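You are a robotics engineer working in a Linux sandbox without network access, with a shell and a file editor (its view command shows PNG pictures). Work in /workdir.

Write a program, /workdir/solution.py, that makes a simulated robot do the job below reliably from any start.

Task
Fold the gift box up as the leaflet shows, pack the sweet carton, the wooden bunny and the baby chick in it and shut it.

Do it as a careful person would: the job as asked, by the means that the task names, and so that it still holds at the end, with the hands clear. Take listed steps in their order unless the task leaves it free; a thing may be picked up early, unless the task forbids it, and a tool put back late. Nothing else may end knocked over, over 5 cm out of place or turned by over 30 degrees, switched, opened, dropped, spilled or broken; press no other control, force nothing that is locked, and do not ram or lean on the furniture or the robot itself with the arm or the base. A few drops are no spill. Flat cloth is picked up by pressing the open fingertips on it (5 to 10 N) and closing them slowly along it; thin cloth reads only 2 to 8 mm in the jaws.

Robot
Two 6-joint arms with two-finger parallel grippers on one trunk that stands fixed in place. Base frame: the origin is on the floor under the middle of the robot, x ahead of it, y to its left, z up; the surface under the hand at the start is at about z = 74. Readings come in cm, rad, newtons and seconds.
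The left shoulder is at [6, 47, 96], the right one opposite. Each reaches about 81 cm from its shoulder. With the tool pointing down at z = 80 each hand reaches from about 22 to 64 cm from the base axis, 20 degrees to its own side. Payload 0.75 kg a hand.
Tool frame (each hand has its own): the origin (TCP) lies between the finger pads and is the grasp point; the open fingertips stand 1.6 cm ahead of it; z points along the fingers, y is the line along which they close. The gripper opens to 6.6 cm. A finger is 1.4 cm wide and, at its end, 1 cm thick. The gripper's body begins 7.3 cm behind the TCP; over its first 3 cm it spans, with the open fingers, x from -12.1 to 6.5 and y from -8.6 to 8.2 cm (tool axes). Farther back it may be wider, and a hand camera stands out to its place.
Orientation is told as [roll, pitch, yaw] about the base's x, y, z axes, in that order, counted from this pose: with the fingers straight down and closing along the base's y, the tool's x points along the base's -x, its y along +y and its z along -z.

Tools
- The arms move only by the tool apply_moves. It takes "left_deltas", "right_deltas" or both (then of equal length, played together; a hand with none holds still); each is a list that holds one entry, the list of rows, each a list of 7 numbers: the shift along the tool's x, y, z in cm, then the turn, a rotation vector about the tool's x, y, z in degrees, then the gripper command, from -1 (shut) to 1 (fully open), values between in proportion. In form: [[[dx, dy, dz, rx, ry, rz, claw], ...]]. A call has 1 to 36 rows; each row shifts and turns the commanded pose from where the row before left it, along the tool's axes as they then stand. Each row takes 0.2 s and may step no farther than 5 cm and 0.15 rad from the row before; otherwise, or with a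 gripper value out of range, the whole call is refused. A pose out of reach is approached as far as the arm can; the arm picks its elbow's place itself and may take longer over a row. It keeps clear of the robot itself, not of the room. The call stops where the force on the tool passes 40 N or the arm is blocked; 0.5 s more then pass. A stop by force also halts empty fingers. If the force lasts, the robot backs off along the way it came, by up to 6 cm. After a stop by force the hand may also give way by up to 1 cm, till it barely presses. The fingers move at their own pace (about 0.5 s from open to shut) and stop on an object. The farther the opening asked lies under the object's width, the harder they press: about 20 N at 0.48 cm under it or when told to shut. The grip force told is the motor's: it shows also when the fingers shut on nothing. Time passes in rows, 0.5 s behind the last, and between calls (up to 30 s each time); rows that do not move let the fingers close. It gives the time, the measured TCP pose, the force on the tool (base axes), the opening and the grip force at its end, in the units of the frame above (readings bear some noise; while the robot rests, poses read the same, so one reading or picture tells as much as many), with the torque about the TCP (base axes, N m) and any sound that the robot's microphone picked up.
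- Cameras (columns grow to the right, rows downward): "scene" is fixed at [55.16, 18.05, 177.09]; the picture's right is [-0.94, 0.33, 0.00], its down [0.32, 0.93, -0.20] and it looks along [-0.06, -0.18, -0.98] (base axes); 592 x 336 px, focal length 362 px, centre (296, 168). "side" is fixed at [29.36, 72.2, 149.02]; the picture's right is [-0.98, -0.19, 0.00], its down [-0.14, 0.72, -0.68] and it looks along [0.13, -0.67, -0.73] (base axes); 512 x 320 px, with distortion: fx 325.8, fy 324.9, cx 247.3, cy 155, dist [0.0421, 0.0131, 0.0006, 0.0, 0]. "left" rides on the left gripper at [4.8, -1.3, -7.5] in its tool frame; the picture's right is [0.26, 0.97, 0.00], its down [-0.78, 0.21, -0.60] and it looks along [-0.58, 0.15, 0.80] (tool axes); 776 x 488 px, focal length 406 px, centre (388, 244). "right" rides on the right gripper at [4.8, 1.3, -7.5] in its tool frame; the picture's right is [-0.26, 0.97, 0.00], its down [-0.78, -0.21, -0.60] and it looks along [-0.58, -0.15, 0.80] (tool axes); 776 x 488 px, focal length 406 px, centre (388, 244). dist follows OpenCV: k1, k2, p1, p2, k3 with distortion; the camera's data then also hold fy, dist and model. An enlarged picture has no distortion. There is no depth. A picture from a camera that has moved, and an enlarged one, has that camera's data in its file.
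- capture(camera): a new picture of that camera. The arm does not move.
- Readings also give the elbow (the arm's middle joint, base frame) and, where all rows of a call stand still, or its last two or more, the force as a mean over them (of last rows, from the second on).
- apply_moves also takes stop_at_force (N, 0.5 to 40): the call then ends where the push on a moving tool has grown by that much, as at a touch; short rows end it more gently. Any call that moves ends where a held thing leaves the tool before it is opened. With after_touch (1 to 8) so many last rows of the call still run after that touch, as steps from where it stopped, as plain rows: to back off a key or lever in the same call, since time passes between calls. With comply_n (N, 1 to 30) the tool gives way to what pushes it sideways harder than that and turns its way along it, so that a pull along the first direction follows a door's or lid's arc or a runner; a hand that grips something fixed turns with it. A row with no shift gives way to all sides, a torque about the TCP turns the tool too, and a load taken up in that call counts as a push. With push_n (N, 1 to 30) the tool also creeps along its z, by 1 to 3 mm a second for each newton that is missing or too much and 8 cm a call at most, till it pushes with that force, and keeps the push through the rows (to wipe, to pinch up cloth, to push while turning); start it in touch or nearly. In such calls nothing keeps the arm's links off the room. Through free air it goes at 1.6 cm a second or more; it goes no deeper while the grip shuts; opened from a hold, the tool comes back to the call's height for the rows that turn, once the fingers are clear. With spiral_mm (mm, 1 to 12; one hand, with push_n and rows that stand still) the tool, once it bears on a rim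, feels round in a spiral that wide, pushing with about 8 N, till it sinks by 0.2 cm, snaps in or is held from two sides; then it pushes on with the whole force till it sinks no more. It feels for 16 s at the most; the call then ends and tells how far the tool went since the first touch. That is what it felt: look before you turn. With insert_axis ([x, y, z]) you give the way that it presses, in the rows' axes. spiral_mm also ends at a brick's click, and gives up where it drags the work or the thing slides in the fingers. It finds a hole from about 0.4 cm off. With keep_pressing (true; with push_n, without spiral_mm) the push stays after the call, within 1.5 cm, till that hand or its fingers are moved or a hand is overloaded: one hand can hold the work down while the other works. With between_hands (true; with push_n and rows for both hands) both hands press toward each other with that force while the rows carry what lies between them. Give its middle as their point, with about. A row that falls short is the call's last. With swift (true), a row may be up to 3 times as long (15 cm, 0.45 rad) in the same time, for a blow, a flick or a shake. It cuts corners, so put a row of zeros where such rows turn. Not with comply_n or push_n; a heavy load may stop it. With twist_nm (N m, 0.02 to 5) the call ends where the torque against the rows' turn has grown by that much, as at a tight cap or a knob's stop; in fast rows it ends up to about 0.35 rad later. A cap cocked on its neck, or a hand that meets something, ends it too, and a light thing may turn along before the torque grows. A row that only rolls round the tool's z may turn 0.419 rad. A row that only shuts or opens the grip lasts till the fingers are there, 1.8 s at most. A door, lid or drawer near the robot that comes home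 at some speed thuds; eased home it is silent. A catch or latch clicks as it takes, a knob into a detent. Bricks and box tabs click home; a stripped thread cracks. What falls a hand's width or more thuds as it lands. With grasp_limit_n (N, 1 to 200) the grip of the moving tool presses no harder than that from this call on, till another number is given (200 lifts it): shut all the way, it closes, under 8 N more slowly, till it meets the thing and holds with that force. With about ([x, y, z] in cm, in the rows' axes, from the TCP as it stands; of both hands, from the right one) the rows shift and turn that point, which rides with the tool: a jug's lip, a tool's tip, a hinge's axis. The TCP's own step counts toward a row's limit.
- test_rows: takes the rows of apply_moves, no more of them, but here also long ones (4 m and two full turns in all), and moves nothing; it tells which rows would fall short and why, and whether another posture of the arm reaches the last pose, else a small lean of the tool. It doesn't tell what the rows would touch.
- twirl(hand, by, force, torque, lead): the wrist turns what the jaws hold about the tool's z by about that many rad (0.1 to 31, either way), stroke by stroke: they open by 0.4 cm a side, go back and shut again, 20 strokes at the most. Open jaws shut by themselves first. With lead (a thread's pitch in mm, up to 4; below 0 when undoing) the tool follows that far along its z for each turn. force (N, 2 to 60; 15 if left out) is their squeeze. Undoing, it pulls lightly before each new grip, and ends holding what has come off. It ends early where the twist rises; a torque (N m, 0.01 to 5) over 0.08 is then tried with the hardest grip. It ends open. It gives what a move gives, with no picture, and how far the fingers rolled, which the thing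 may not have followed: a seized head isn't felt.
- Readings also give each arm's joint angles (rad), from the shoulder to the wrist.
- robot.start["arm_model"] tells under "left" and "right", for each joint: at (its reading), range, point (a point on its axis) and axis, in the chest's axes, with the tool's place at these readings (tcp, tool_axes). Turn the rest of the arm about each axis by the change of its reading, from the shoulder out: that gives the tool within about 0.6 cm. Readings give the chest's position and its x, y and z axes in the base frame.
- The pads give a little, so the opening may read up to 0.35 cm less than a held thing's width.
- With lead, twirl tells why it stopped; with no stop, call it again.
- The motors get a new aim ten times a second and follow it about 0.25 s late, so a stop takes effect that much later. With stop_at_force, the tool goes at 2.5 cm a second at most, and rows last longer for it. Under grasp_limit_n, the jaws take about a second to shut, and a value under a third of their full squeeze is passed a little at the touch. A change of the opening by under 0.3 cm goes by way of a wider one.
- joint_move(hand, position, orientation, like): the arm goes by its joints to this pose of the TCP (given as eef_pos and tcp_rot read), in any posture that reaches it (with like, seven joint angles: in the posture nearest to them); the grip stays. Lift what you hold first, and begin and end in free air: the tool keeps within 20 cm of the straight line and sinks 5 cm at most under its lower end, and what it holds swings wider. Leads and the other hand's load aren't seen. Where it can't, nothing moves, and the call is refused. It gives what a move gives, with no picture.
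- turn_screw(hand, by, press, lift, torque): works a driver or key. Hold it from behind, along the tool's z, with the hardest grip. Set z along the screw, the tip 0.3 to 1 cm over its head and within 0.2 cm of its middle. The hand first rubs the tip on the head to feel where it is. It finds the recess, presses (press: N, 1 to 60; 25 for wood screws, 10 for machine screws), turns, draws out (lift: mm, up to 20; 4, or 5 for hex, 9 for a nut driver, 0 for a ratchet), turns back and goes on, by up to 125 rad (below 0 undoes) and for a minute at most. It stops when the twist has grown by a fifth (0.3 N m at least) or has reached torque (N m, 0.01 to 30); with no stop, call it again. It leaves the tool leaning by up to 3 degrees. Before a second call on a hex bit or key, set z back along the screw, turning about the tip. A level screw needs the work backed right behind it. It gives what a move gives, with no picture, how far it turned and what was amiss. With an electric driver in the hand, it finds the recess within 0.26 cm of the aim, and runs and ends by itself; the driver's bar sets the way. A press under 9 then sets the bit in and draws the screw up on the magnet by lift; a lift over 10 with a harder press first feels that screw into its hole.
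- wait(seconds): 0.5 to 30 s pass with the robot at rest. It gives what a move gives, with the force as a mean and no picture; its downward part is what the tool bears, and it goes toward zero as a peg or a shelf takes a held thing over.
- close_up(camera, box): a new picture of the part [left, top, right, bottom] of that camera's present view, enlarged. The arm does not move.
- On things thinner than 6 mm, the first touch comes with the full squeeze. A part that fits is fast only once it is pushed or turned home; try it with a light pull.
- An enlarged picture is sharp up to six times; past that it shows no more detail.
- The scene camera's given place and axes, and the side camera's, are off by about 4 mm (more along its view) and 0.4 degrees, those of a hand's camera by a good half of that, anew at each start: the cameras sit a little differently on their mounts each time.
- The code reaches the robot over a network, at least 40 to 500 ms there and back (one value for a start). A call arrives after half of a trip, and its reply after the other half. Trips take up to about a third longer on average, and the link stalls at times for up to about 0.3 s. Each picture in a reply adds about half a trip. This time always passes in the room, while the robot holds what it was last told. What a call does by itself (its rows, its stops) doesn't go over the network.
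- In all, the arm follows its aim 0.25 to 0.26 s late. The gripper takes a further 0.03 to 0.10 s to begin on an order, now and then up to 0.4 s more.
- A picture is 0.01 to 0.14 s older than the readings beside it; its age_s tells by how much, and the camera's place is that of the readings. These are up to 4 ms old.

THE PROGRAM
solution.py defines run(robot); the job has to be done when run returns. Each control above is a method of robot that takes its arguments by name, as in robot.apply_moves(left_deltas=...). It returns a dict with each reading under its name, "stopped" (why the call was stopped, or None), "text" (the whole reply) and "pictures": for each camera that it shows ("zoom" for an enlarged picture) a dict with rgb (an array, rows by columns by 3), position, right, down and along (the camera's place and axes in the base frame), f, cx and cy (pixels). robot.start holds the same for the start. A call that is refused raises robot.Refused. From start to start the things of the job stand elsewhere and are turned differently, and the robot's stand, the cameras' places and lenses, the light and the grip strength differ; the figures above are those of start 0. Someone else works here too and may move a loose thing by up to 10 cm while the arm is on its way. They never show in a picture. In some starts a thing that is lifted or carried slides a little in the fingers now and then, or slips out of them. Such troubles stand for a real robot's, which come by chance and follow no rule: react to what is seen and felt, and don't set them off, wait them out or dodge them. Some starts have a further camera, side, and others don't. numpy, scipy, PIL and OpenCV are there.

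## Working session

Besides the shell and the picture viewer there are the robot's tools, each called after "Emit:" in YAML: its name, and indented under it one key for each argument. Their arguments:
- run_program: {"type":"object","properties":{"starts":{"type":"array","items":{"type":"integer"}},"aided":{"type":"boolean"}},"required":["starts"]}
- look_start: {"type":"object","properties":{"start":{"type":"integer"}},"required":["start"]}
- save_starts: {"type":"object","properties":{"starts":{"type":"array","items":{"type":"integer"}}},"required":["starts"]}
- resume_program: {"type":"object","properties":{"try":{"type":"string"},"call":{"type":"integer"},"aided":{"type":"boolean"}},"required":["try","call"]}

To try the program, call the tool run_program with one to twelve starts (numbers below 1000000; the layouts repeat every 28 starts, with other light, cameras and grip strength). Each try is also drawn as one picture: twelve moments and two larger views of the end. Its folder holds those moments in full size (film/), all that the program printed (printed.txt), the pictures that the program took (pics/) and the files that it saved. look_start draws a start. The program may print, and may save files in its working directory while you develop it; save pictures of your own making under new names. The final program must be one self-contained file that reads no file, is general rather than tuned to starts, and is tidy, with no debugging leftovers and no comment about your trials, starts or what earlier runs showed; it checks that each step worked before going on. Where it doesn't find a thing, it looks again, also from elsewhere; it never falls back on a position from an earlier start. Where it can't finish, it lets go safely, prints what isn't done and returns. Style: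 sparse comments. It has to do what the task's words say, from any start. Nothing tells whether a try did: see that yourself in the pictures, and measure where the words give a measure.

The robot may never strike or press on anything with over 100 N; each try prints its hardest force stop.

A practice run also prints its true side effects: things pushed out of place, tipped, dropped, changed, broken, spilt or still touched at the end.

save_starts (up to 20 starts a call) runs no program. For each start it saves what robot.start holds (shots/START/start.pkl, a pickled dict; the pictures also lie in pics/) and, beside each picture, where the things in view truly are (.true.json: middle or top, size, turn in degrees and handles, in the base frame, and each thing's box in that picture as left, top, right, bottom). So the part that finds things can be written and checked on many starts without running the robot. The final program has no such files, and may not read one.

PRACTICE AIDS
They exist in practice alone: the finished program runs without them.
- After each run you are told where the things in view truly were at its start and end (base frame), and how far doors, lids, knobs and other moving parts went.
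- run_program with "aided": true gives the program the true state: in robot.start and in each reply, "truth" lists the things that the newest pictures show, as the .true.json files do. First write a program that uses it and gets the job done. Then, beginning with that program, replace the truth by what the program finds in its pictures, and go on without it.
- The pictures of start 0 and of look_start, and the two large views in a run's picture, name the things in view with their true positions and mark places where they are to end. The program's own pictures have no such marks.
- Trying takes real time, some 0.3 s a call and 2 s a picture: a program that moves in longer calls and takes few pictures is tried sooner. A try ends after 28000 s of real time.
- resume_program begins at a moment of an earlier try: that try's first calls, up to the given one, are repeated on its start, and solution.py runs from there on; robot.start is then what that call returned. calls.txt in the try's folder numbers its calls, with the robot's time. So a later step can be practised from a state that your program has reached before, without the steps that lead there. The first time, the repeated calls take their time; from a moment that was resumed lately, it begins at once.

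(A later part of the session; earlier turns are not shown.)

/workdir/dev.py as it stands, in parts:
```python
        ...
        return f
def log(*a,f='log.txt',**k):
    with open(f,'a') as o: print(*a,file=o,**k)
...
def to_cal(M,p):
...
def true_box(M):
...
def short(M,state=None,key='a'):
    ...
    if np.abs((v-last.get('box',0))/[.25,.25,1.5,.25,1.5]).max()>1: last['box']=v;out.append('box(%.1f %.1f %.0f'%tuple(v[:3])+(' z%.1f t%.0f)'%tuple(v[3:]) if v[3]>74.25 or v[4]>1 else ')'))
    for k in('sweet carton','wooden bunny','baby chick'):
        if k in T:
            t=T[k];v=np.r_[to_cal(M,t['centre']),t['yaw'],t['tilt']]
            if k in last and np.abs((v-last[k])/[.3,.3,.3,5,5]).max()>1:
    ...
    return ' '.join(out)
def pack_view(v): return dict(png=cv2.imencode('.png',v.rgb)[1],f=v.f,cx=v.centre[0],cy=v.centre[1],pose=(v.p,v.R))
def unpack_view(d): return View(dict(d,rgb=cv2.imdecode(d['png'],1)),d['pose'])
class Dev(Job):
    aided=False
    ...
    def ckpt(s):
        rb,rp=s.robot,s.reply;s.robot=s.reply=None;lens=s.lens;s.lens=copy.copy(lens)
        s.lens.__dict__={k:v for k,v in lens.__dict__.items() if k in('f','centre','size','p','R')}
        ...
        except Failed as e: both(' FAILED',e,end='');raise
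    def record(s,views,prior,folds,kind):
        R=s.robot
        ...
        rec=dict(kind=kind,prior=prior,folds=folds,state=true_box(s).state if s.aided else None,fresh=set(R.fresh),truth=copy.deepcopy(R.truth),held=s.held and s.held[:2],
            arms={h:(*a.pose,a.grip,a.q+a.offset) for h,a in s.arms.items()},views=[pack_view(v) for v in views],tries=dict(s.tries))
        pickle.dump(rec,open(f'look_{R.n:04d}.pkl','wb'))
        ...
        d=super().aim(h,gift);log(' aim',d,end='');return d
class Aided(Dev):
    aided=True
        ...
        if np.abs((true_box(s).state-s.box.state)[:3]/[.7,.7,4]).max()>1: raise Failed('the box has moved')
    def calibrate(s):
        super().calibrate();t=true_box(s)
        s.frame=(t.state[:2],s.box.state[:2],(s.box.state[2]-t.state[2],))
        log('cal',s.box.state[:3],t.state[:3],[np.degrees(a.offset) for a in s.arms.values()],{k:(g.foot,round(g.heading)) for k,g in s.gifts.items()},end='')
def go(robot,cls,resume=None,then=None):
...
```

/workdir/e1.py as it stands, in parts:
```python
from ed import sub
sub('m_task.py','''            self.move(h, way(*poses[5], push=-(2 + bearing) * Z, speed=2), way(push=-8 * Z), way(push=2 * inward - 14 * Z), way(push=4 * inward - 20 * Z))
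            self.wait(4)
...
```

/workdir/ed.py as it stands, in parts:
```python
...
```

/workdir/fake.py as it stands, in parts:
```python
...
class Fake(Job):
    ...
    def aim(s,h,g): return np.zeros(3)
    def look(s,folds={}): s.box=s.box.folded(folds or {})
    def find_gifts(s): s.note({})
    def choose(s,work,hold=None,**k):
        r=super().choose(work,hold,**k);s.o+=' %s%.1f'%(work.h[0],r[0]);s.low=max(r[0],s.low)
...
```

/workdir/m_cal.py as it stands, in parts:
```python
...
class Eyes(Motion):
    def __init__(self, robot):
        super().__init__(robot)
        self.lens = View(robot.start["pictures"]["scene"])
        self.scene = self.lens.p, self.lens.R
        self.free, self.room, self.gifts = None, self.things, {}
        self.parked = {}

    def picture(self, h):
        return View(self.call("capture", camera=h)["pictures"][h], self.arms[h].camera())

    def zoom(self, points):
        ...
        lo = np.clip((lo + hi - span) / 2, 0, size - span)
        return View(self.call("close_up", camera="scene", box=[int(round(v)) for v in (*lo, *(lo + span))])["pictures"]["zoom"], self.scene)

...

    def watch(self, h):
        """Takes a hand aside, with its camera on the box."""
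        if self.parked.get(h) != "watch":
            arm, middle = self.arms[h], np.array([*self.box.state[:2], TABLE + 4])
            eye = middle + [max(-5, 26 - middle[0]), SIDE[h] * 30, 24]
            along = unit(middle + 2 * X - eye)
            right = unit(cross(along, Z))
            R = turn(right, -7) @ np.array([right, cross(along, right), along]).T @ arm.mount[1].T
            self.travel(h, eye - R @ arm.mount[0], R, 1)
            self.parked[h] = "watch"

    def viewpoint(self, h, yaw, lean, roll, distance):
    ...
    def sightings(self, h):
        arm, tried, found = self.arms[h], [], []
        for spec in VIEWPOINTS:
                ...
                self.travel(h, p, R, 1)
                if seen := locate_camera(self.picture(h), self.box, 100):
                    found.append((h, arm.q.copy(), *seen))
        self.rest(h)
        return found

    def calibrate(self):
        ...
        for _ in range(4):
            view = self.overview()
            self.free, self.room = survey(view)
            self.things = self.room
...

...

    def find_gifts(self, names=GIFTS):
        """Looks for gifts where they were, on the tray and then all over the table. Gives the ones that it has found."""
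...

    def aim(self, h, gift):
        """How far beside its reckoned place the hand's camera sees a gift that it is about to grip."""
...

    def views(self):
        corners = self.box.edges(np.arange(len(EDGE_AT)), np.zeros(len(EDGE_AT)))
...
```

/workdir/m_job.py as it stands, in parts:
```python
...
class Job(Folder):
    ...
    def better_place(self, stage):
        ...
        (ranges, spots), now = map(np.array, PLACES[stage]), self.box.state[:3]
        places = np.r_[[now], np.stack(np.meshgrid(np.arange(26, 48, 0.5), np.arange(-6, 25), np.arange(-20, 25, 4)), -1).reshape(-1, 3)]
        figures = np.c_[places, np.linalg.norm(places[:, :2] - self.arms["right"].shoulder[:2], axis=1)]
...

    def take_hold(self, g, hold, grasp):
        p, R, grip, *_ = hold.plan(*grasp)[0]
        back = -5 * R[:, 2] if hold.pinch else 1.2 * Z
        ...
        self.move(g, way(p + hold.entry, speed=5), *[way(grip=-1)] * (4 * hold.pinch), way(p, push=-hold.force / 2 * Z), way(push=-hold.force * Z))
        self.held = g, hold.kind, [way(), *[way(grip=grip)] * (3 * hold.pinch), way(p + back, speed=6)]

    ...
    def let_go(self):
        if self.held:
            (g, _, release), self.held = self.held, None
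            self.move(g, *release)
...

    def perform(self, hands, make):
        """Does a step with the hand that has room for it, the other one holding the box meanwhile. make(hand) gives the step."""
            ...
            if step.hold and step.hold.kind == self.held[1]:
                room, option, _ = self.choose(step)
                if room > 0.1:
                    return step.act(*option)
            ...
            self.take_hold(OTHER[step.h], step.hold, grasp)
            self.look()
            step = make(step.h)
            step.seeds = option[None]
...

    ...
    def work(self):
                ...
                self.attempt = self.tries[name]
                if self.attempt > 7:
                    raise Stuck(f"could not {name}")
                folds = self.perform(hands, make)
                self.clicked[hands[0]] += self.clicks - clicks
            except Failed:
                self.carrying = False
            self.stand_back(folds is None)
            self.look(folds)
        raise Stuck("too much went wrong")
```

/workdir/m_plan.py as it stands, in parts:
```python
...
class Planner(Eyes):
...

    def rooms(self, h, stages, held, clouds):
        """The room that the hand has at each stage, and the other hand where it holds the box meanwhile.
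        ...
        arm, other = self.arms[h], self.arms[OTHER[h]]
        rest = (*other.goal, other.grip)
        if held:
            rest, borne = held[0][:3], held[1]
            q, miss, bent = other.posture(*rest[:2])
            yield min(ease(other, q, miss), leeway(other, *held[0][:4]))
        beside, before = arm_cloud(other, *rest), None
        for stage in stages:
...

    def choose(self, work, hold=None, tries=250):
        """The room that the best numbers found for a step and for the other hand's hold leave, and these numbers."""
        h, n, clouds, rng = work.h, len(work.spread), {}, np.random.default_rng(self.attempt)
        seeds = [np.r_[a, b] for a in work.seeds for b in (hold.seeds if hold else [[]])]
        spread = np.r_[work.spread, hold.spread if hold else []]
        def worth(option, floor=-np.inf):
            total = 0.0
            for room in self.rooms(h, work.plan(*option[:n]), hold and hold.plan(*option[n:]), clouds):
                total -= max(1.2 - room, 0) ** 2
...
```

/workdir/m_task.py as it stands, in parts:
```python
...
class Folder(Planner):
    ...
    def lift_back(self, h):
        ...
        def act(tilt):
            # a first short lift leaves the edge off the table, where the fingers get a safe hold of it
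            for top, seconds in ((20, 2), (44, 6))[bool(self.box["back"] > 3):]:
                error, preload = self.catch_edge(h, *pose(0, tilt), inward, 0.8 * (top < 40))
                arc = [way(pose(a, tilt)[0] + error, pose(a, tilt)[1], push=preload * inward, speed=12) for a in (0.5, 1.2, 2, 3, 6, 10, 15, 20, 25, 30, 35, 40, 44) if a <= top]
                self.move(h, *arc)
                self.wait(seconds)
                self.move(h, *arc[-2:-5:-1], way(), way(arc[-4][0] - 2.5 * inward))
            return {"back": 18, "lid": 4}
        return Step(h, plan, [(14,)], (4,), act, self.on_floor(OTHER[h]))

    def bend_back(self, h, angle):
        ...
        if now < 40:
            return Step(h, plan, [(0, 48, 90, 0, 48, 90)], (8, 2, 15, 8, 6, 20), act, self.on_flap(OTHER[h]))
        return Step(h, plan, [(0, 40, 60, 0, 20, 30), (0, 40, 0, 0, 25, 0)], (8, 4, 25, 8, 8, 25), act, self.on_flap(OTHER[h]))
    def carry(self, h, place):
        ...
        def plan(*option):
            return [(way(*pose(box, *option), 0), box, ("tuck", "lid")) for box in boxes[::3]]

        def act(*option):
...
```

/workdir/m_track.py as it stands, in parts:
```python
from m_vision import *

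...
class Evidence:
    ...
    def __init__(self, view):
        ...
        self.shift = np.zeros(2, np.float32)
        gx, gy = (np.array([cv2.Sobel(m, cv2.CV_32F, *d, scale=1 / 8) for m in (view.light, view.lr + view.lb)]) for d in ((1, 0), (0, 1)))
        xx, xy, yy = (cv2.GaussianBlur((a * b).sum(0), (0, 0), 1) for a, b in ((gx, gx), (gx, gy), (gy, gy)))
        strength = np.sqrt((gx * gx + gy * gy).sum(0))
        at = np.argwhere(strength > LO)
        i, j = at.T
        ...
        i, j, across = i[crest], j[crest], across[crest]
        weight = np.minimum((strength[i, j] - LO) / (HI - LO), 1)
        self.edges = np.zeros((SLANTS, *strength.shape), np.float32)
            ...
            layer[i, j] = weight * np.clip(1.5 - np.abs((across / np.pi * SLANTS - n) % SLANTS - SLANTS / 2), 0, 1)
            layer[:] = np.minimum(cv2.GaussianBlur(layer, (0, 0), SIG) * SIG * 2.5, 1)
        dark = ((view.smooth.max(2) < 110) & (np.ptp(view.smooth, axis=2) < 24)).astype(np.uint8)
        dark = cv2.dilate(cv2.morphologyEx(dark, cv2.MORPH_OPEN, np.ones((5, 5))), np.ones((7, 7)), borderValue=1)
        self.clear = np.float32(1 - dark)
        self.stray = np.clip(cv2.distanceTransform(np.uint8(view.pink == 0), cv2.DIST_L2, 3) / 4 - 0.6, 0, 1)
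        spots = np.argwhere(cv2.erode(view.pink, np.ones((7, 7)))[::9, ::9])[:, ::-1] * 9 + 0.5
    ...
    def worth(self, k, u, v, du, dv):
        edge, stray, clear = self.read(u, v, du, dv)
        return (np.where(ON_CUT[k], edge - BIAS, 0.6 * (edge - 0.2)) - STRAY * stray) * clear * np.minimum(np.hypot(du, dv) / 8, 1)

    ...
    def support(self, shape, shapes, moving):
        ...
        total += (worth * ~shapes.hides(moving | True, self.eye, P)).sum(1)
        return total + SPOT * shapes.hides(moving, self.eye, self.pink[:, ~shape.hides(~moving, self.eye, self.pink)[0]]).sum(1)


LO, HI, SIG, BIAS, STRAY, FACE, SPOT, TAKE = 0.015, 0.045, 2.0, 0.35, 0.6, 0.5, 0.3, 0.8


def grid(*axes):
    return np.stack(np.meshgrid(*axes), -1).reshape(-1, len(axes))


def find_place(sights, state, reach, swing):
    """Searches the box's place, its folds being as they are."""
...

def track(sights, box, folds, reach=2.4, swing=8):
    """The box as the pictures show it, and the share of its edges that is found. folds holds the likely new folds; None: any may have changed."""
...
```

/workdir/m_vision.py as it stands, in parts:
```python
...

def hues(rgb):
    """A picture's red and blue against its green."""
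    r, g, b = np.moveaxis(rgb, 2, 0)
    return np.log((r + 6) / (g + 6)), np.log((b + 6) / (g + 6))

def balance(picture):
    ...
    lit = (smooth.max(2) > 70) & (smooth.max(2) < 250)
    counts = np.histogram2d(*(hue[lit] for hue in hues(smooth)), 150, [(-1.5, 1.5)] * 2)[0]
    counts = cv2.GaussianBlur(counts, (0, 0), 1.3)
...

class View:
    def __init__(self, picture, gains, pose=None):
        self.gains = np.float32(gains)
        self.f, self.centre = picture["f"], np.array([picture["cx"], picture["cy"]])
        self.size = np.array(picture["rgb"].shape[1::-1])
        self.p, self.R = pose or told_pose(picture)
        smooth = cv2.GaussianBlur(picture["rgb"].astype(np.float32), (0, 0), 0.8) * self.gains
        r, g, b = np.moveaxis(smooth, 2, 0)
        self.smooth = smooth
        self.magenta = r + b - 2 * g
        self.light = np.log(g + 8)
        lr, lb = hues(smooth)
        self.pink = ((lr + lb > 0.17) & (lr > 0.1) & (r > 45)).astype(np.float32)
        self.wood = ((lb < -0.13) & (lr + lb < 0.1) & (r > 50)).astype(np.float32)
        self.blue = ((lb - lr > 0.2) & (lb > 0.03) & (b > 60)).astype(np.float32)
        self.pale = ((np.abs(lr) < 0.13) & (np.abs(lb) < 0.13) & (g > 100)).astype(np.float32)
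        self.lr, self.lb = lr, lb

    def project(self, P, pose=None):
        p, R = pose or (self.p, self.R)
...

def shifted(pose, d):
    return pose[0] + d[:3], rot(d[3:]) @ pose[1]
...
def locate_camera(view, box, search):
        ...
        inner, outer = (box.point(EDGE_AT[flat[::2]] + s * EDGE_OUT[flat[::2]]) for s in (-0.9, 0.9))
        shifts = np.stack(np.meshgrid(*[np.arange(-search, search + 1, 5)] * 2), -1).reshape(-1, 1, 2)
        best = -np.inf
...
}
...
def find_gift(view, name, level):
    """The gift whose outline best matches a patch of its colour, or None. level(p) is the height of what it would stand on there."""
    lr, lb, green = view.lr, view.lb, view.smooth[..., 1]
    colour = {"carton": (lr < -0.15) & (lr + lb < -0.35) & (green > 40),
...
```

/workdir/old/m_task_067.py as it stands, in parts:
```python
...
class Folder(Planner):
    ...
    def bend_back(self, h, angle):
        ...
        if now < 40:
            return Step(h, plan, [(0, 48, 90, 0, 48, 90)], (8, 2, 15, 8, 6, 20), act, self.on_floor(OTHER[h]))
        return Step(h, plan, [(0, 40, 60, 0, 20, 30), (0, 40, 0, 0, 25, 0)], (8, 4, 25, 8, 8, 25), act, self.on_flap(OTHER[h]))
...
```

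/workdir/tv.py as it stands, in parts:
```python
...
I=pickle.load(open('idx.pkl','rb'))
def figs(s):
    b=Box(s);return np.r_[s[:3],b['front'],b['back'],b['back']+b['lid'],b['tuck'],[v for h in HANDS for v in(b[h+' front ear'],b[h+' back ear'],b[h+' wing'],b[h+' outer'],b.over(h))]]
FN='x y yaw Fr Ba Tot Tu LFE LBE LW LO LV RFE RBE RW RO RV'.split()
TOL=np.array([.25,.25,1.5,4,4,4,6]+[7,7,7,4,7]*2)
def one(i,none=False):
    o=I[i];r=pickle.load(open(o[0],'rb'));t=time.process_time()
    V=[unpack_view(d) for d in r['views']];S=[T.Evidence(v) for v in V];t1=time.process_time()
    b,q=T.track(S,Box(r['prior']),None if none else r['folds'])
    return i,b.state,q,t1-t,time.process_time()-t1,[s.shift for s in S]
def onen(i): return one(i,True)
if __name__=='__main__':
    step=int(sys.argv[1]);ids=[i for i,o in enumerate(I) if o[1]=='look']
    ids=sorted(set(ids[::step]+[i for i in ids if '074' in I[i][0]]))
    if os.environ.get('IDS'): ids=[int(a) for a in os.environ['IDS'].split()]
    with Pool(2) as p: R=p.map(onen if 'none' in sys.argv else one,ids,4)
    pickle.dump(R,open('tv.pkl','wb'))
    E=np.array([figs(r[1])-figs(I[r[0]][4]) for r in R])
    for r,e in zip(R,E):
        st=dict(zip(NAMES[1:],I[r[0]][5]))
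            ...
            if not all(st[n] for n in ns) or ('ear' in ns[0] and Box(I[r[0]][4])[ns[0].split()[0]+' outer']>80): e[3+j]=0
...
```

View /workdir/v/a.png

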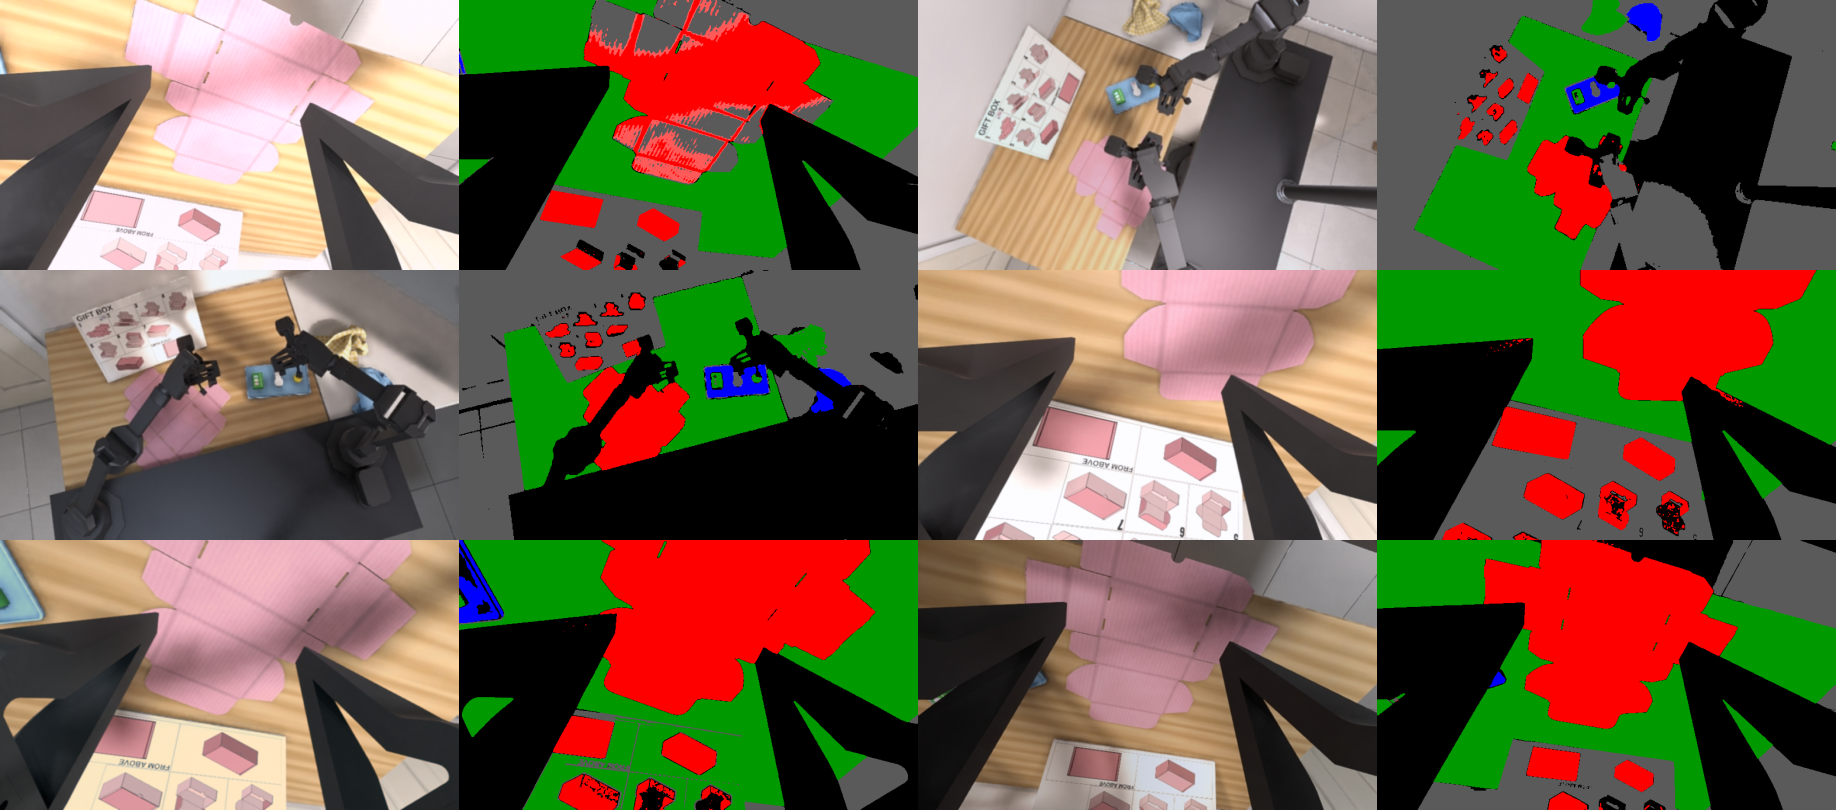

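```bash
cd /workdir && python - <<'E'
from ed import sub
f='m_vision.py'
s=open(f).read()
a=s.index('class View:');b=s.index('    def project(self, P, pose=None):')
s=s[:a]+'''class View:
    def __init__(self, picture, gains, pose=None):
        self.picture = picture
        self.f, self.centre = picture["f"], np.array([picture["cx"], picture["cy"]])
        self.size = np.array(picture["rgb"].shape[1::-1])
        self.p, self.R = pose or told_pose(picture)
        raw = cv2.GaussianBlur(picture["rgb"].astype(np.float32), (0, 0), 0.8)
        r, g, b = cv2.split(raw * np.float32(gains))
        middle, clipped = np.clip(r, np.minimum(g, b), np.maximum(g, b)), np.moveaxis(raw > 247, 2, 0)
        r, g, b = (np.where(full, np.maximum(channel, middle), channel) for channel, full in zip((r, g, b), clipped))
        self.lr, self.lb = lr, lb = hues(r, g, b)
        self.green, self.magenta = g, r + b - 2 * g
        self.pink = np.float32((lr + lb > 0.17) & (lr > 0.1) & (r > 45) | clipped[0] & (lr > 0.05) & (lb > 0.025))
        self.wood = np.float32((lb < -0.13) & (lr + lb < 0.1) & (r > 50))
        self.blue = np.float32((lb - lr > 0.2) & (lb > 0.03) & (b > 60))
        self.pale = np.float32((np.abs(lr) < 0.13) & (np.abs(lb) < 0.13) & (g > 100))
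        self.dark = np.uint8((g < 110) & (np.abs(r - g) < 22) & (np.abs(b - g) < 18))

'''+s[b:]
open(f,'w').write(s)
sub(f,'''def hues(rgb):
    """A picture's red and blue against its green."""
    r, g, b = np.moveaxis(rgb, 2, 0)
''','''def hues(r, g, b):
''')
sub(f,'for hue in hues(smooth)','for hue in hues(*cv2.split(smooth))')
sub(f,'view.smooth[..., 1]','view.green')
sub(f,'''def shifted(pose''','''def grid(*axes):
    return np.stack(np.meshgrid(*axes), -1).reshape(-1, len(axes))


def shifted(pose''')
sub(f,'shifts = np.stack(np.meshgrid(*[np.arange(-search, search + 1, 5)] * 2), -1).reshape(-1, 1, 2)','shifts = grid(*[np.arange(-search, search + 1, 5)] * 2)[:, None]')

f='m_track.py'
sub(f,'''def grid(*axes):
    return np.stack(np.meshgrid(*axes), -1).reshape(-1, len(axes))


''','')
sub(f,'''LO, HI, SIG, BIAS, STRAY, FACE, SPOT, TAKE = 0.015, 0.045, 2.0, 0.35, 0.6, 0.5, 0.3, 0.8


''','')
sub(f,'(view.light, view.lr + view.lb)','(np.log(view.green + 8), view.lr + view.lb)')
sub(f,'strength > LO','strength > 0.015');sub(f,'np.minimum((strength[i, j] - LO) / (HI - LO), 1)','np.interp(strength[i, j], (0.015, 0.045), (0, 1))')
sub(f,'(0, 0), SIG) * SIG * 2.5, 1)','(0, 0), 2) * 5, 1)');sub(f,'edge - BIAS','edge - 0.35');sub(f,'STRAY *','0.6 *');sub(f,'FACE +','0.5 +');sub(f,'TAKE *','0.8 *');sub(f,'total + SPOT *','total + 0.3 *')
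sub(f,'''        dark = ((view.smooth.max(2) < 110) & (np.ptp(view.smooth, axis=2) < 24)).astype(np.uint8)
        dark = cv2.dilate(cv2.morphologyEx(dark, cv2.MORPH_OPEN, np.ones((5, 5))), np.ones((7, 7)), borderValue=1)
        self.clear = np.float32(1 - dark)
''','''        arms = cv2.dilate(cv2.morphologyEx(view.dark, cv2.MORPH_OPEN, np.ones((5, 5))), np.ones((7, 7)), borderValue=1)
        self.clear = np.float32(1 - arms)
''')
s=open(f).read()
a=s.index('def track(')
s=s[:a]+'''def track(sights, box, folds, locked):
    """The box as the pictures show it, and the share of its edges that is found.

    folds holds the creases that were worked on, with their likely folds; with None, any but the locked ones may have changed."""
    worked = NAMES if folds is None else folds
    guess = box.folded(folds or {}).folded(locked).state
    doubt = np.array([1, 1, 3] + [0.3 if name in locked else 12 if name in worked else 3 for name in NAMES[1:]])
    state = find_place(sights, guess, 2.4, 8)
    state = fit_edges(sights, state, state, np.r_[doubt[:3], doubt[3:] / 4], (5, 3))
    for searched in (worked, (), ()):
        before = state
        for names, angles in crease_groups(state, searched):
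            if names[0] not in locked:
                state = find_folds(sights, state, guess, names, angles, doubt)
        state = fit_edges(sights, state, guess, doubt, (5, 3, 2.5))
        if np.abs(state - before).max() < 8:
            break
    return Box(state), fit_share(sights, state)
'''
open(f,'w').write(s)
sub('m_motion.py','from m_vision import *','from m_track import *')

f='m_cal.py'
sub(f,'''        self.lens = View(robot.start["pictures"]["scene"])
''','''        self.gains = {"scene": balance(robot.start["pictures"]["scene"])}
        self.lens = View(robot.start["pictures"]["scene"], self.gains["scene"])
''')
sub(f,'''        self.parked = {}
''','''        self.parked, self.locked = {}, {}
''')
sub(f,'''        return View(self.call("capture", camera=h)["pictures"][h], self.arms[h].camera())
''','''        picture = self.call("capture", camera=h)["pictures"][h]
        return View(picture, self.gains[h] if h in self.gains else balance(picture), self.arms[h].camera())
''')
sub(f,'''        return View(self.call("close_up", camera="scene", box=[int(round(v)) for v in (*lo, *(lo + span))])["pictures"]["zoom"], self.scene)''',
'''        reply = self.call("close_up", camera="scene", box=[int(round(v)) for v in (*lo, *(lo + span))])
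        return View(reply["pictures"]["zoom"], self.gains["scene"], self.scene)''')
sub(f,'arm, tried, found = self.arms[h], [], []','arm, tried, found, gains = self.arms[h], [], [], []')
sub(f,'''                if seen := locate_camera(self.picture(h), self.box, 100):
                    found.append((h, arm.q.copy(), *seen))
''','''                view = self.picture(h)
                if seen := locate_camera(view, self.box, 100):
                    found.append((h, arm.q.copy(), *seen))
                    gains.append(balance(view.picture))
        if gains:
            self.gains[h] = np.median(gains, 0)
''')
sub(f,'''            view = self.overview()
            self.free''','''            self.gains["scene"] = balance(self.overview().picture)
            view = self.overview()
            self.free''')
s=open(f).read()
a=s.index('    def views(self):')
s=s[:a]+'''    def views(self, margin=3):
        corners = self.box.edges(np.arange(len(EDGE_AT)), np.zeros(len(EDGE_AT)))
        around = np.concatenate([corners + [x, y, 0] for x, y in grid((-margin, margin), (-margin, margin))] + [corners + 3 * Z])
        return [self.zoom(around)] + [self.picture(h) for h in HANDS if self.parked.get(h) == "watch"]

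    def see(self, folds):
        return track([Evidence(view) for view in self.views()], self.box, folds, self.locked)

    def confirm(self):
        """Makes sure that the box has stayed in its place while a hand was on its way."""
        box, share = self.see({})
        if share < 0.45 or (np.abs(box.state - self.box.state)[:3] > [0.7, 0.7, 4]).any():
            raise Failed("the box has moved")

    def search(self, folds):
        """Looks for the box farther off. Gives it and the share of its edges that is found."""
        box = self.box.folded(folds or {})
        self.box = box.placed(find_place([Evidence(self.views(13)[0])], box.state, 12, 20)[:3])
        return self.see(None)
'''
open(f,'w').write(s)
sub(f,'''for x, y in grid((-margin, margin), (-margin, margin))]''','''for x, y in grid((-margin, margin), (-margin, margin)) * 0.8]''') if 0 else 0

f='m_job.py'
sub(f,'''    def perform(self''','''    def look(self, folds):
        """Updates the box from new pictures. folds: the creases that were worked on, with their likely folds, or None for any."""
        before = self.box
        self.box, share = self.see(folds)
        if share > 0.7 and np.linalg.norm(self.box.state[:2] - before.state[:2]) < 2.5:
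            return
        best = self.box, share
        for _ in range(2):
            self.box = before
            best = max(best, self.search(folds), key=lambda found: found[1])
            self.box, share = best
            if share > 0.6:
                return
            self.let_go()
            self.parked = {}
            self.stand_back(False)
        if share < 0.45:
            raise Stuck("the box is not to be made out")

    def perform(self''')
sub(f,'''            self.look()
''','''            self.look({})
            if not self.held:
                raise Failed("the box is not held")
''')
sub(f,'self.held = g, hold.kind, [way()','self.held = g, hold.kind, touched, [way()')
sub(f,'p, R, grip, *_ = hold.plan(*grasp)[0]','(p, R, grip, *_), touched = hold.plan(*grasp)')
sub(f,'(g, _, release), self.held','(g, _, _, release), self.held')
sub(f,'room, option, _ = self.choose(step)\n','room, option, _ = self.choose(step, borne=self.held[2])\n')
sub(f,'places = np.r_[[now], np.stack(np.meshgrid(np.arange(26, 48, 0.5), np.arange(-6, 25), np.arange(-20, 25, 4)), -1).reshape(-1, 3)]','places = np.r_[[now], grid(np.arange(26, 48, 0.5), np.arange(-6, 25), np.arange(-20, 25, 4))]')
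sub(f,'''                self.clicked[hands[0]] += self.clicks - clicks
            except Failed:
                self.carrying = False
''','''                self.clicked[hands[0]] += self.clicks - clicks
                if self.clicked[hands[0]] >= 2:
                    self.locked |= dict(zip(side_wall(hands[0]), (90, 88, 92, 90, 90)))
            except Failed:
                self.carrying = False
''')
sub(f,'if self.attempt > 7:','if self.attempt > 9:')
s=open(f).read()
s+='''
    def left_to_do(self):
        if not self.box:
            return "all of it"
        folded = all(self.box[f"{h} outer"] > 80 and self.box.over(h) > 155 for h in HANDS)
        loose = [f"pack the {name}" for name in GIFTS if name not in self.gifts or not self.inside(self.gifts[name])]
        return ", ".join(["fold the box up"] * (not folded) + loose + ["shut the lid"])

    def give_up(self):
        """Opens the fingers and takes both hands clear."""
        with suppress(Failed, Stuck, self.robot.Refused):
            self.stand_back(True)
        for h in HANDS:
            with suppress(Failed, self.robot.Refused):
                self.move(h, way(grip=1))
                self.rest(h)


def run(robot):
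    job = Job(robot)
    try:
        job.calibrate()
        job.work()
    except (Failed, Stuck, robot.Refused) as reason:
        job.give_up()
        print(f"Stopped: {reason}. Not done: {job.left_to_do()}.")
'''
open(f,'w').write(s)

f='m_plan.py'
sub(f,'def rooms(self, h, stages, held, clouds):','def rooms(self, h, stages, held, borne, clouds):')
sub(f,'''        rest = (*other.goal, other.grip)
        if held:
            rest, borne = held[0][:3], held[1]
            q, miss, bent = other.posture(*rest[:2])
            yield min(ease(other, q, miss), leeway(other, *held[0][:4]))
''','''        rest, borne = (held[0][:3], held[1]) if held else ((*other.goal, other.grip), borne)
        q, miss, bent = other.posture(*rest[:2])
        if held:
            yield min(ease(other, q, miss), leeway(other, *held[0][:4]))
''')
sub(f,'''            if held:
                yield clearance(other''','''            if borne:
                yield clearance(other''')
sub(f,'def choose(self, work, hold=None, tries=250):','def choose(self, work, hold=None, borne=(), tries=250):')
sub(f,'''for the other hand's hold leave, and these numbers."""''','''for the other hand's hold leave, and these numbers.

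        Where that hand holds the box already, borne names the panels that it touches."""''')
s=open(f).read().replace('hold.plan(*option[n:]), clouds)','hold.plan(*option[n:]), borne, clouds)');open(f,'w').write(s)

f='m_task.py'
sub(f,'''            # a first short lift leaves the edge off the table, where the fingers get a safe hold of it
            for top, seconds in ((20, 2), (44, 6))[bool(self.box["back"] > 3):]:
                error, preload = self.catch_edge(h, *pose(0, tilt), inward, 0.8 * (top < 40))
                arc = [way(pose(a, tilt)[0] + error, pose(a, tilt)[1], push=preload * inward, speed=12) for a in (0.5, 1.2, 2, 3, 6, 10, 15, 20, 25, 30, 35, 40, 44) if a <= top]
                self.move(h, *arc)
                self.wait(seconds)
                self.move(h, *arc[-2:-5:-1], way(), way(arc[-4][0] - 2.5 * inward))
            return {"back": 18, "lid": 4}
''','''            error, preload = self.catch_edge(h, *pose(0, tilt), inward, 1.0 * (self.box["back"] < 3))
            arc = [way(pose(a, tilt)[0] + error, pose(a, tilt)[1], push=preload * inward, speed=12) for a in (0.5, 1.2, 2, 3, 6, 10, 15, 20, 25, 30, 35, 40, 44)]
            self.move(h, *arc)
            self.wait(6)
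            self.move(h, *arc[-2:-5:-1], way(), way(arc[-4][0] - 2.5 * inward))
            return {"back": 12, "lid": 0}
''')
sub(f,'(8, 2, 15, 8, 6, 20), act, self.on_flap(OTHER[h]))','(8, 2, 15, 8, 6, 20), act, self.on_floor(OTHER[h]))')
sub(f,'''            return [(way(*pose(box, *option), 0), box, ("tuck", "lid")) for box in boxes[::3]]
''','''            raised = [(p + 3 * Z, R) for p, R in (pose(box, *option) for box in boxes[::6])]
            return [(way(*pose(box, *option), 0), box, ("tuck", "lid")) for box in boxes[::3]] + \\
                   [(way(*at, 0), box, ("tuck", "lid")) for box, up in zip(boxes[::6], raised) for at in (up, pose(box, *option, 7))]
''')
sub('dev.py',"v.rgb)[1],f=v.f","v.picture['rgb'])[1],gains=v.gains_,f=v.f") if 0 else 0
sub('dev.py',"def pack_view(v): return dict(png=cv2.imencode('.png',v.rgb)[1],","def pack_view(v): return dict(png=cv2.imencode('.png',v.picture['rgb'])[1],")
sub('dev.py',"def unpack_view(d): return View(dict(d,rgb=cv2.imdecode(d['png'],1)),d['pose'])","def unpack_view(d):\n    p=dict(d,rgb=cv2.imdecode(d['png'],1));v=View(p,d['gains'] if 'gains' in d else balance(p),d['pose']);v.rgb=p['rgb'];return v")
sub('fake.py','def look(s,folds={})','def look(s,folds)')
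for f in('tv.py',): sub(f,"None if none else r['folds'])","None if none else r['folds'],r.get('locked',{}))")
E
cat off.py | head -40; grep -n "View(" *.py | grep -v "^m_\|^wb\|^c1" | cut -c1-140
```

```text
"""offline planning helpers"""
import sys,os,pickle,time;sys.path.insert(0,'/workdir')
os.environ['OMP_NUM_THREADS']=os.environ['OPENBLAS_NUM_THREADS']='1'
from m_task import *
from lib0 import truth
np.set_printoptions(precision=1,suppress=True,linewidth=200)
class R0:
    Refused=Exception
    def __init__(s,n): s.start=pickle.load(open(f'/workdir/shots/{n}/start.pkl','rb'))
def setup(n=5,things=False,cls=Folder):
    M=cls(R0(n));b=truth(n)['gift box'];M.box=flat_box(*b['centre'][:2],b['yaw']+90)
    if things: M.free,M.things=survey(M.lens)
    for h,a in M.arms.items():
        a.q=a.q_goal=a.posture(np.array([24,SIDE[h]*54,100.]),turn(Z,-SIDE[h]*20)@DOWN)[0]
    return M
def who(self,arm,p,R,grip,box,touched):
    e=arm.posture(p,R)[2];c=box_cloud(box,touched)
    cs={n:clearance(arm,p,R,grip,c[SPOT_PANEL==i],e) for i,n in enumerate(NAMES)}
    cs['env']=clearance(arm,p,R,grip,self.things[:0],e)-.002
    cs['things']=clearance(arm,p,R,grip,self.things,e)-.001
    w=min(cs,key=cs.get);return '%.1f%s'%(cs[w],w.replace('left ','l').replace('right ','r').replace(' ','')) if cs[w]<.6 else ''
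def es(arm,q,miss,*_):
    if miss>.02: return ' X%.1f'%miss
    lim=np.minimum(q-arm.limits[:,0],arm.limits[:,1]-q)
    return (' L%d'%lim.argmin() if lim.min()<.22 else '')+(' q2=%.2f'%q[2] if q[2]<.42 else '')+(' S%.2f'%q[4] if abs(q[4])<.25 else '')
def explain(self,h,stages,held):
    arm=self.arms[h];other=self.arms[OTHER[h]];o=[];rest=(*other.goal,other.grip);head=''
    if held:
        rest,borne=held[0][:3],held[1];head='H'+es(other,*other.posture(*rest[:2]))
    for pt,box,touched in filter(None,stages):
        if not pt: o.append('h:'+(who(self,other,*rest,box,borne) if held else ''));continue
        p,R,grip=pt[:3]
        q,miss,e=arm.posture(p,R)
        c=clearance(arm,p,R,grip,arm_cloud(other,*rest),e);w=who(self,arm,p,R,grip,box,touched)
        hw=who(self,other,*rest,box,borne) if held else ''
        o.append(w+es(arm,q,miss)+(' %.1farm'%c if c<.6 and c<clearance(arm,p,R,grip,self.things,e) else '')+(' H:'+hw if hw else ''))
    return head+' '+'|'.join(o)
def test(M,step,why=False):
    room,a,b=M.choose(step,step.hold)
    if why: print('  %.1f'%room,a,b,explain(M,step.h,step.plan(*a),step.hold and step.hold.plan(*b)))
dev.py:52:    p=dict(d,rgb=cv2.imdecode(d['png'],1));v=View(p,d['gains'] if 'gains' in d else balance(p),d['pose']);v.rgb=p['rgb'];return v
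t_gift.py:8:        v=View(S['pictures'][c]);e=None
t_survey.py:5:    S=pickle.load(open(f'shots/{s}/start.pkl','rb'));v=View(S['pictures']['scene'])
```

```bash
cd /workdir && python - <<'E'
from ed import sub
f='m_job.py'
sub(f,'''            self.let_go()
            self.parked = {}
            self.stand_back(False)
''','''            self.parked = {}
            self.stand_back(True)
''')
f='m_cal.py'
sub(f,'''    def watch(self, h):
        """Takes a hand aside, with its camera on the box."""
        if self.parked.get(h) != "watch":
            arm, middle = self.arms[h], np.array([*self.box.state[:2], TABLE + 4])
            eye = middle + [max(-5, 26 - middle[0]), SIDE[h] * 30, 24]
            along = unit(middle + 2 * X - eye)
            right = unit(cross(along, Z))
            R = turn(right, -7) @ np.array([right, cross(along, right), along]).T @ arm.mount[1].T
            self.travel(h, eye - R @ arm.mount[0], R, 1)
            self.parked[h] = "watch"
''','''    def face(self, h, eye, target):
        """Takes a hand's camera to that place and turns it on the target."""
        arm, along = self.arms[h], unit(target - eye)
        right = unit(cross(along, Z))
        R = turn(right, -7) @ np.array([right, cross(along, right), along]).T @ arm.mount[1].T
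        self.travel(h, eye - R @ arm.mount[0], R, 1)

    def watch(self, h):
        """Takes a hand aside, with its camera on the box."""
        if self.parked.get(h) != "watch":
            middle = np.array([*self.box.state[:2], TABLE + 4])
            self.face(h, middle + [max(-5, 26 - middle[0]), SIDE[h] * 30, 24], middle + 2 * X)
            self.parked[h] = "watch"
''')
s=open(f).read()
a=s.index('    def find_gifts(self');b=s.index('    def aim(self')
s=s[:a]+'''    def gift_views(self, wanted):
        """Pictures of where the wanted gifts were, of the tray and the box, from a hand too, and then of the whole table."""
        tray = self.room[self.room[:, 3] > 0, :3]
        places = [tray.mean(0)] * bool(len(tray)) + [self.box.point([0, 0, 0])]
        for name in GIFTS:
            if name in wanted and name in self.gifts:
                yield self.around(self.gifts[name].foot, 7)
        for p in places:
            yield self.around(p, 12)
        for p in places[::-1]:
            with suppress(Failed):
                self.face("right", p + [max(-7, 24 - p[0]), -8, 32], p)
                view = self.picture("right")
                self.rest("right")
                yield view
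        for x, y in grid((30, 54), (-32, -7, 18)):
            yield self.around(np.array([x, y, TABLE]), 14)

    def find_gifts(self):
        wanted = set(GIFTS)
        for view in self.gift_views(wanted):
            found = {name: gift for name in wanted if (gift := find_gift(view, name, self.level))}
            self.note(found)
            wanted -= set(found)
            if not wanted:
                break

'''+s[b:]
open(f,'w').write(s)

f='dev.py'
sub(f,'def choose(s,work,hold=None,**k):','def choose(s,work,hold=None,**k):')
sub(f,"def record(s,views,prior,folds,kind):","def record(s,views,prior,folds,kind,seen=None):")
sub(f,"views=[pack_view(v) for v in views],","views=[dict(pack_view(v),gains=s.gains['scene' if v.size[0]==s.lens.size[0] else min(HANDS,key=lambda h:np.linalg.norm(s.arms[h].camera()[0]-v.p))]) for v in views],locked=dict(s.locked),seen=seen,")
s=open(f).read()
a=s.index('class Aided(Dev):');b=s.index('    def calibrate(s):\n        super().calibrate();t=')
s=s[:a]+'''def figs(s):
    b=Box(s);return np.r_[s[:3],b['front'],b['back'],b['back']+b['lid'],b['tuck'],[v for h in HANDS for v in(b[h+' front ear'],b[h+' back ear'],b[h+' wing'],b[h+' outer'],b.over(h))]]
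FN='x y yaw Fr Ba Tot Tu LFE LBE LW LO LV RFE RBE RW RO RV'.split()
FP=[[]]*3+[['front'],['back'],['back','lid'],['tuck']]+[[h+' '+p for p in ps] for h in HANDS for ps in(['front ear'],['back ear'],['wing'],['outer'],['top','inner'])]
TOL=np.array([.3,.3,2,6,5,5,8]+[9,9,8,6,9]*2)
class Aided(Dev):
    aided=True
    kind='look'
    def views(s,*a):
        s.robot.fresh=set();s.vs=super().views(*a);return s.vs
    def see(s,folds):
        box,q=super().see(folds);s.record(s.vs,s.box.state,folds,s.kind,(box.state,q));s.vs=None
        t=true_box(s).state
        bad=['%s %.1f/%.1f'%(n,a,b) for n,a,b,tol,ps in zip(FN,figs(box.state),figs(t),TOL,FP) if abs(a-b)>tol and all(tkey(p) in s.robot.fresh for p in ps)]
        if s.kind=='look': both(' ->',short(s,box.state),end='')
        if q<.7 or bad and s.kind=='look': both(' !q%.2f@%d'%(q,s.robot.n),*bad,'tilt%.0f'%s.robot.truth['gift box']['tilt'] if s.robot.truth['gift box']['tilt']>2 else '',end='')
        vlog();return box,q
    def confirm(s):
        s.kind='confirm'
        try: super().confirm()
        finally: s.kind='look'
    def find_gifts(s):
        n=s.robot.n;super().find_gifts()
        if s.frame[0][0]: both(' {%d pics'%(s.robot.n-n),*['%s(%.1f %.1f|%.1f %.1f t%.0f)'%(k[:2],*s.box.local(g.foot)[:2],*s.box.local(to_cal(s,T['centre']))[:2],T['tilt']) for k,g in s.gifts.items() for T in [t for n_,t in s.robot.truth.items() if n_.endswith(k) and 'goal' not in n_][:1] if s.inside(g) or np.linalg.norm((to_cal(s,T['centre'])-g.foot)[:2])>1.3],'}',end='')
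'''+s[b:]
open(f,'w').write(s)
sub(f,"rb,rp=s.robot,s.reply;","s.vs=None;rb,rp=s.robot,s.reply;")
sub(f,"def log(*a","def log(*a") 
sub(f,"        log('cal',s.box.state[:3],t.state[:3],[np.degrees(a.offset) for a in s.arms.values()],{k:(g.foot,round(g.heading)) for k,g in s.gifts.items()},end='')","        log('cal',s.box.state[:3],t.state[:3],list(s.gifts),end='')")
sub(f,"""    for k in('sweet carton','wooden bunny','baby chick'):
        if k in T:""","""    for k in('sweet carton','wooden bunny','baby chick'):
        if k in T and key=='v':""")
sub(f,"""            t=T[k];v=np.r_[to_cal(M,t['centre']),t['yaw'],t['tilt']]""","""            t=T[k];v=np.r_[to_cal(M,t['centre']),t['yaw'],t['tilt']]""")
s=open('tv.py').read();a=s.index('def figs');b=s.index('TOL=');open('tv.py','w').write(s[:a]+s[b:])
sub('fake.py','def choose(s,work,hold=None,**k):','def choose(s,work,hold=None,**k):')
E
(python fake.py 0 2 3 21 24 > f1.txt 2>&1 & python fake.py 5 13 19 22 7 > f2.txt 2>&1; wait); cat f1.txt f2.txt | cut -c1-260
```

```text
0 [36.9 21.  -6. ]
   done sim 1090 cpu 36
2 [ 28.3   2.4 -25. ]
   done sim 1070 cpu 42
3 [ 32.3   2.9 -15. ]
   done sim 1073 cpu 37
21 [ 33.1  17.9 -10. ]
   roll the right side in r-0.3[ |||| 0.5arm| L1 -0.2arm| L1 -0.2arm| L1 0.2arm] r-0.3[H ||||| L1| L1| L1] r-0.3[ ||||| L1| L1| L1] 
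   done sim 1183 cpu 58
24 [ 36.8  11.9 -24. ]
   done sim 1144 cpu 46
5 [34.9  8.1  3. ]
   done sim 1081 cpu 37
13 [33.5 16.  14. ]
   done sim 1126 cpu 37
19 [33.7 10.3 22. ]
   done sim 1108 cpu 31
22 [38.1 10.8  7. ]
   done sim 1110 cpu 32
7 [37.9 15.8 -8. ]
   done sim 1094 cpu 34
```

```bash
cd /workdir && unset IDS; N=8 python tv.py 14 && ./mk Aided 55 && mkdir -p snap/075 && cp m_*.py dev.py snap/075/
```

```text
75 cpu 0.21995380060000008 0.31434622207999996 q [0.75, 0.77, 0.87]
med  x 0.01 y -0.01 yaw 0.07 Fr 0.67 Ba 0.61 Tot 0.00 Tu 0.00 LFE 0.00 LBE 0.00 LW 0.00 LO 0.15 LV 0.00 RFE 0.00 RBE 0.00 RW 0.00 RO 0.14 RV 0.00
p90  x 0.11 y 0.08 yaw 0.73 Fr 1.24 Ba 1.05 Tot 0.50 Tu 0.58 LFE 0.89 LBE 0.69 LW 0.68 LO 1.15 LV 0.90 RFE 0.91 RBE 1.07 RW 0.65 RO 1.17 RV 1.96
shift [0.1 0.2] [1.4 3.2]
bad 1
985 074_33_0612 Li,Tu q0.83  Tu 97.4/86.4 RW 93.8/140.0
```

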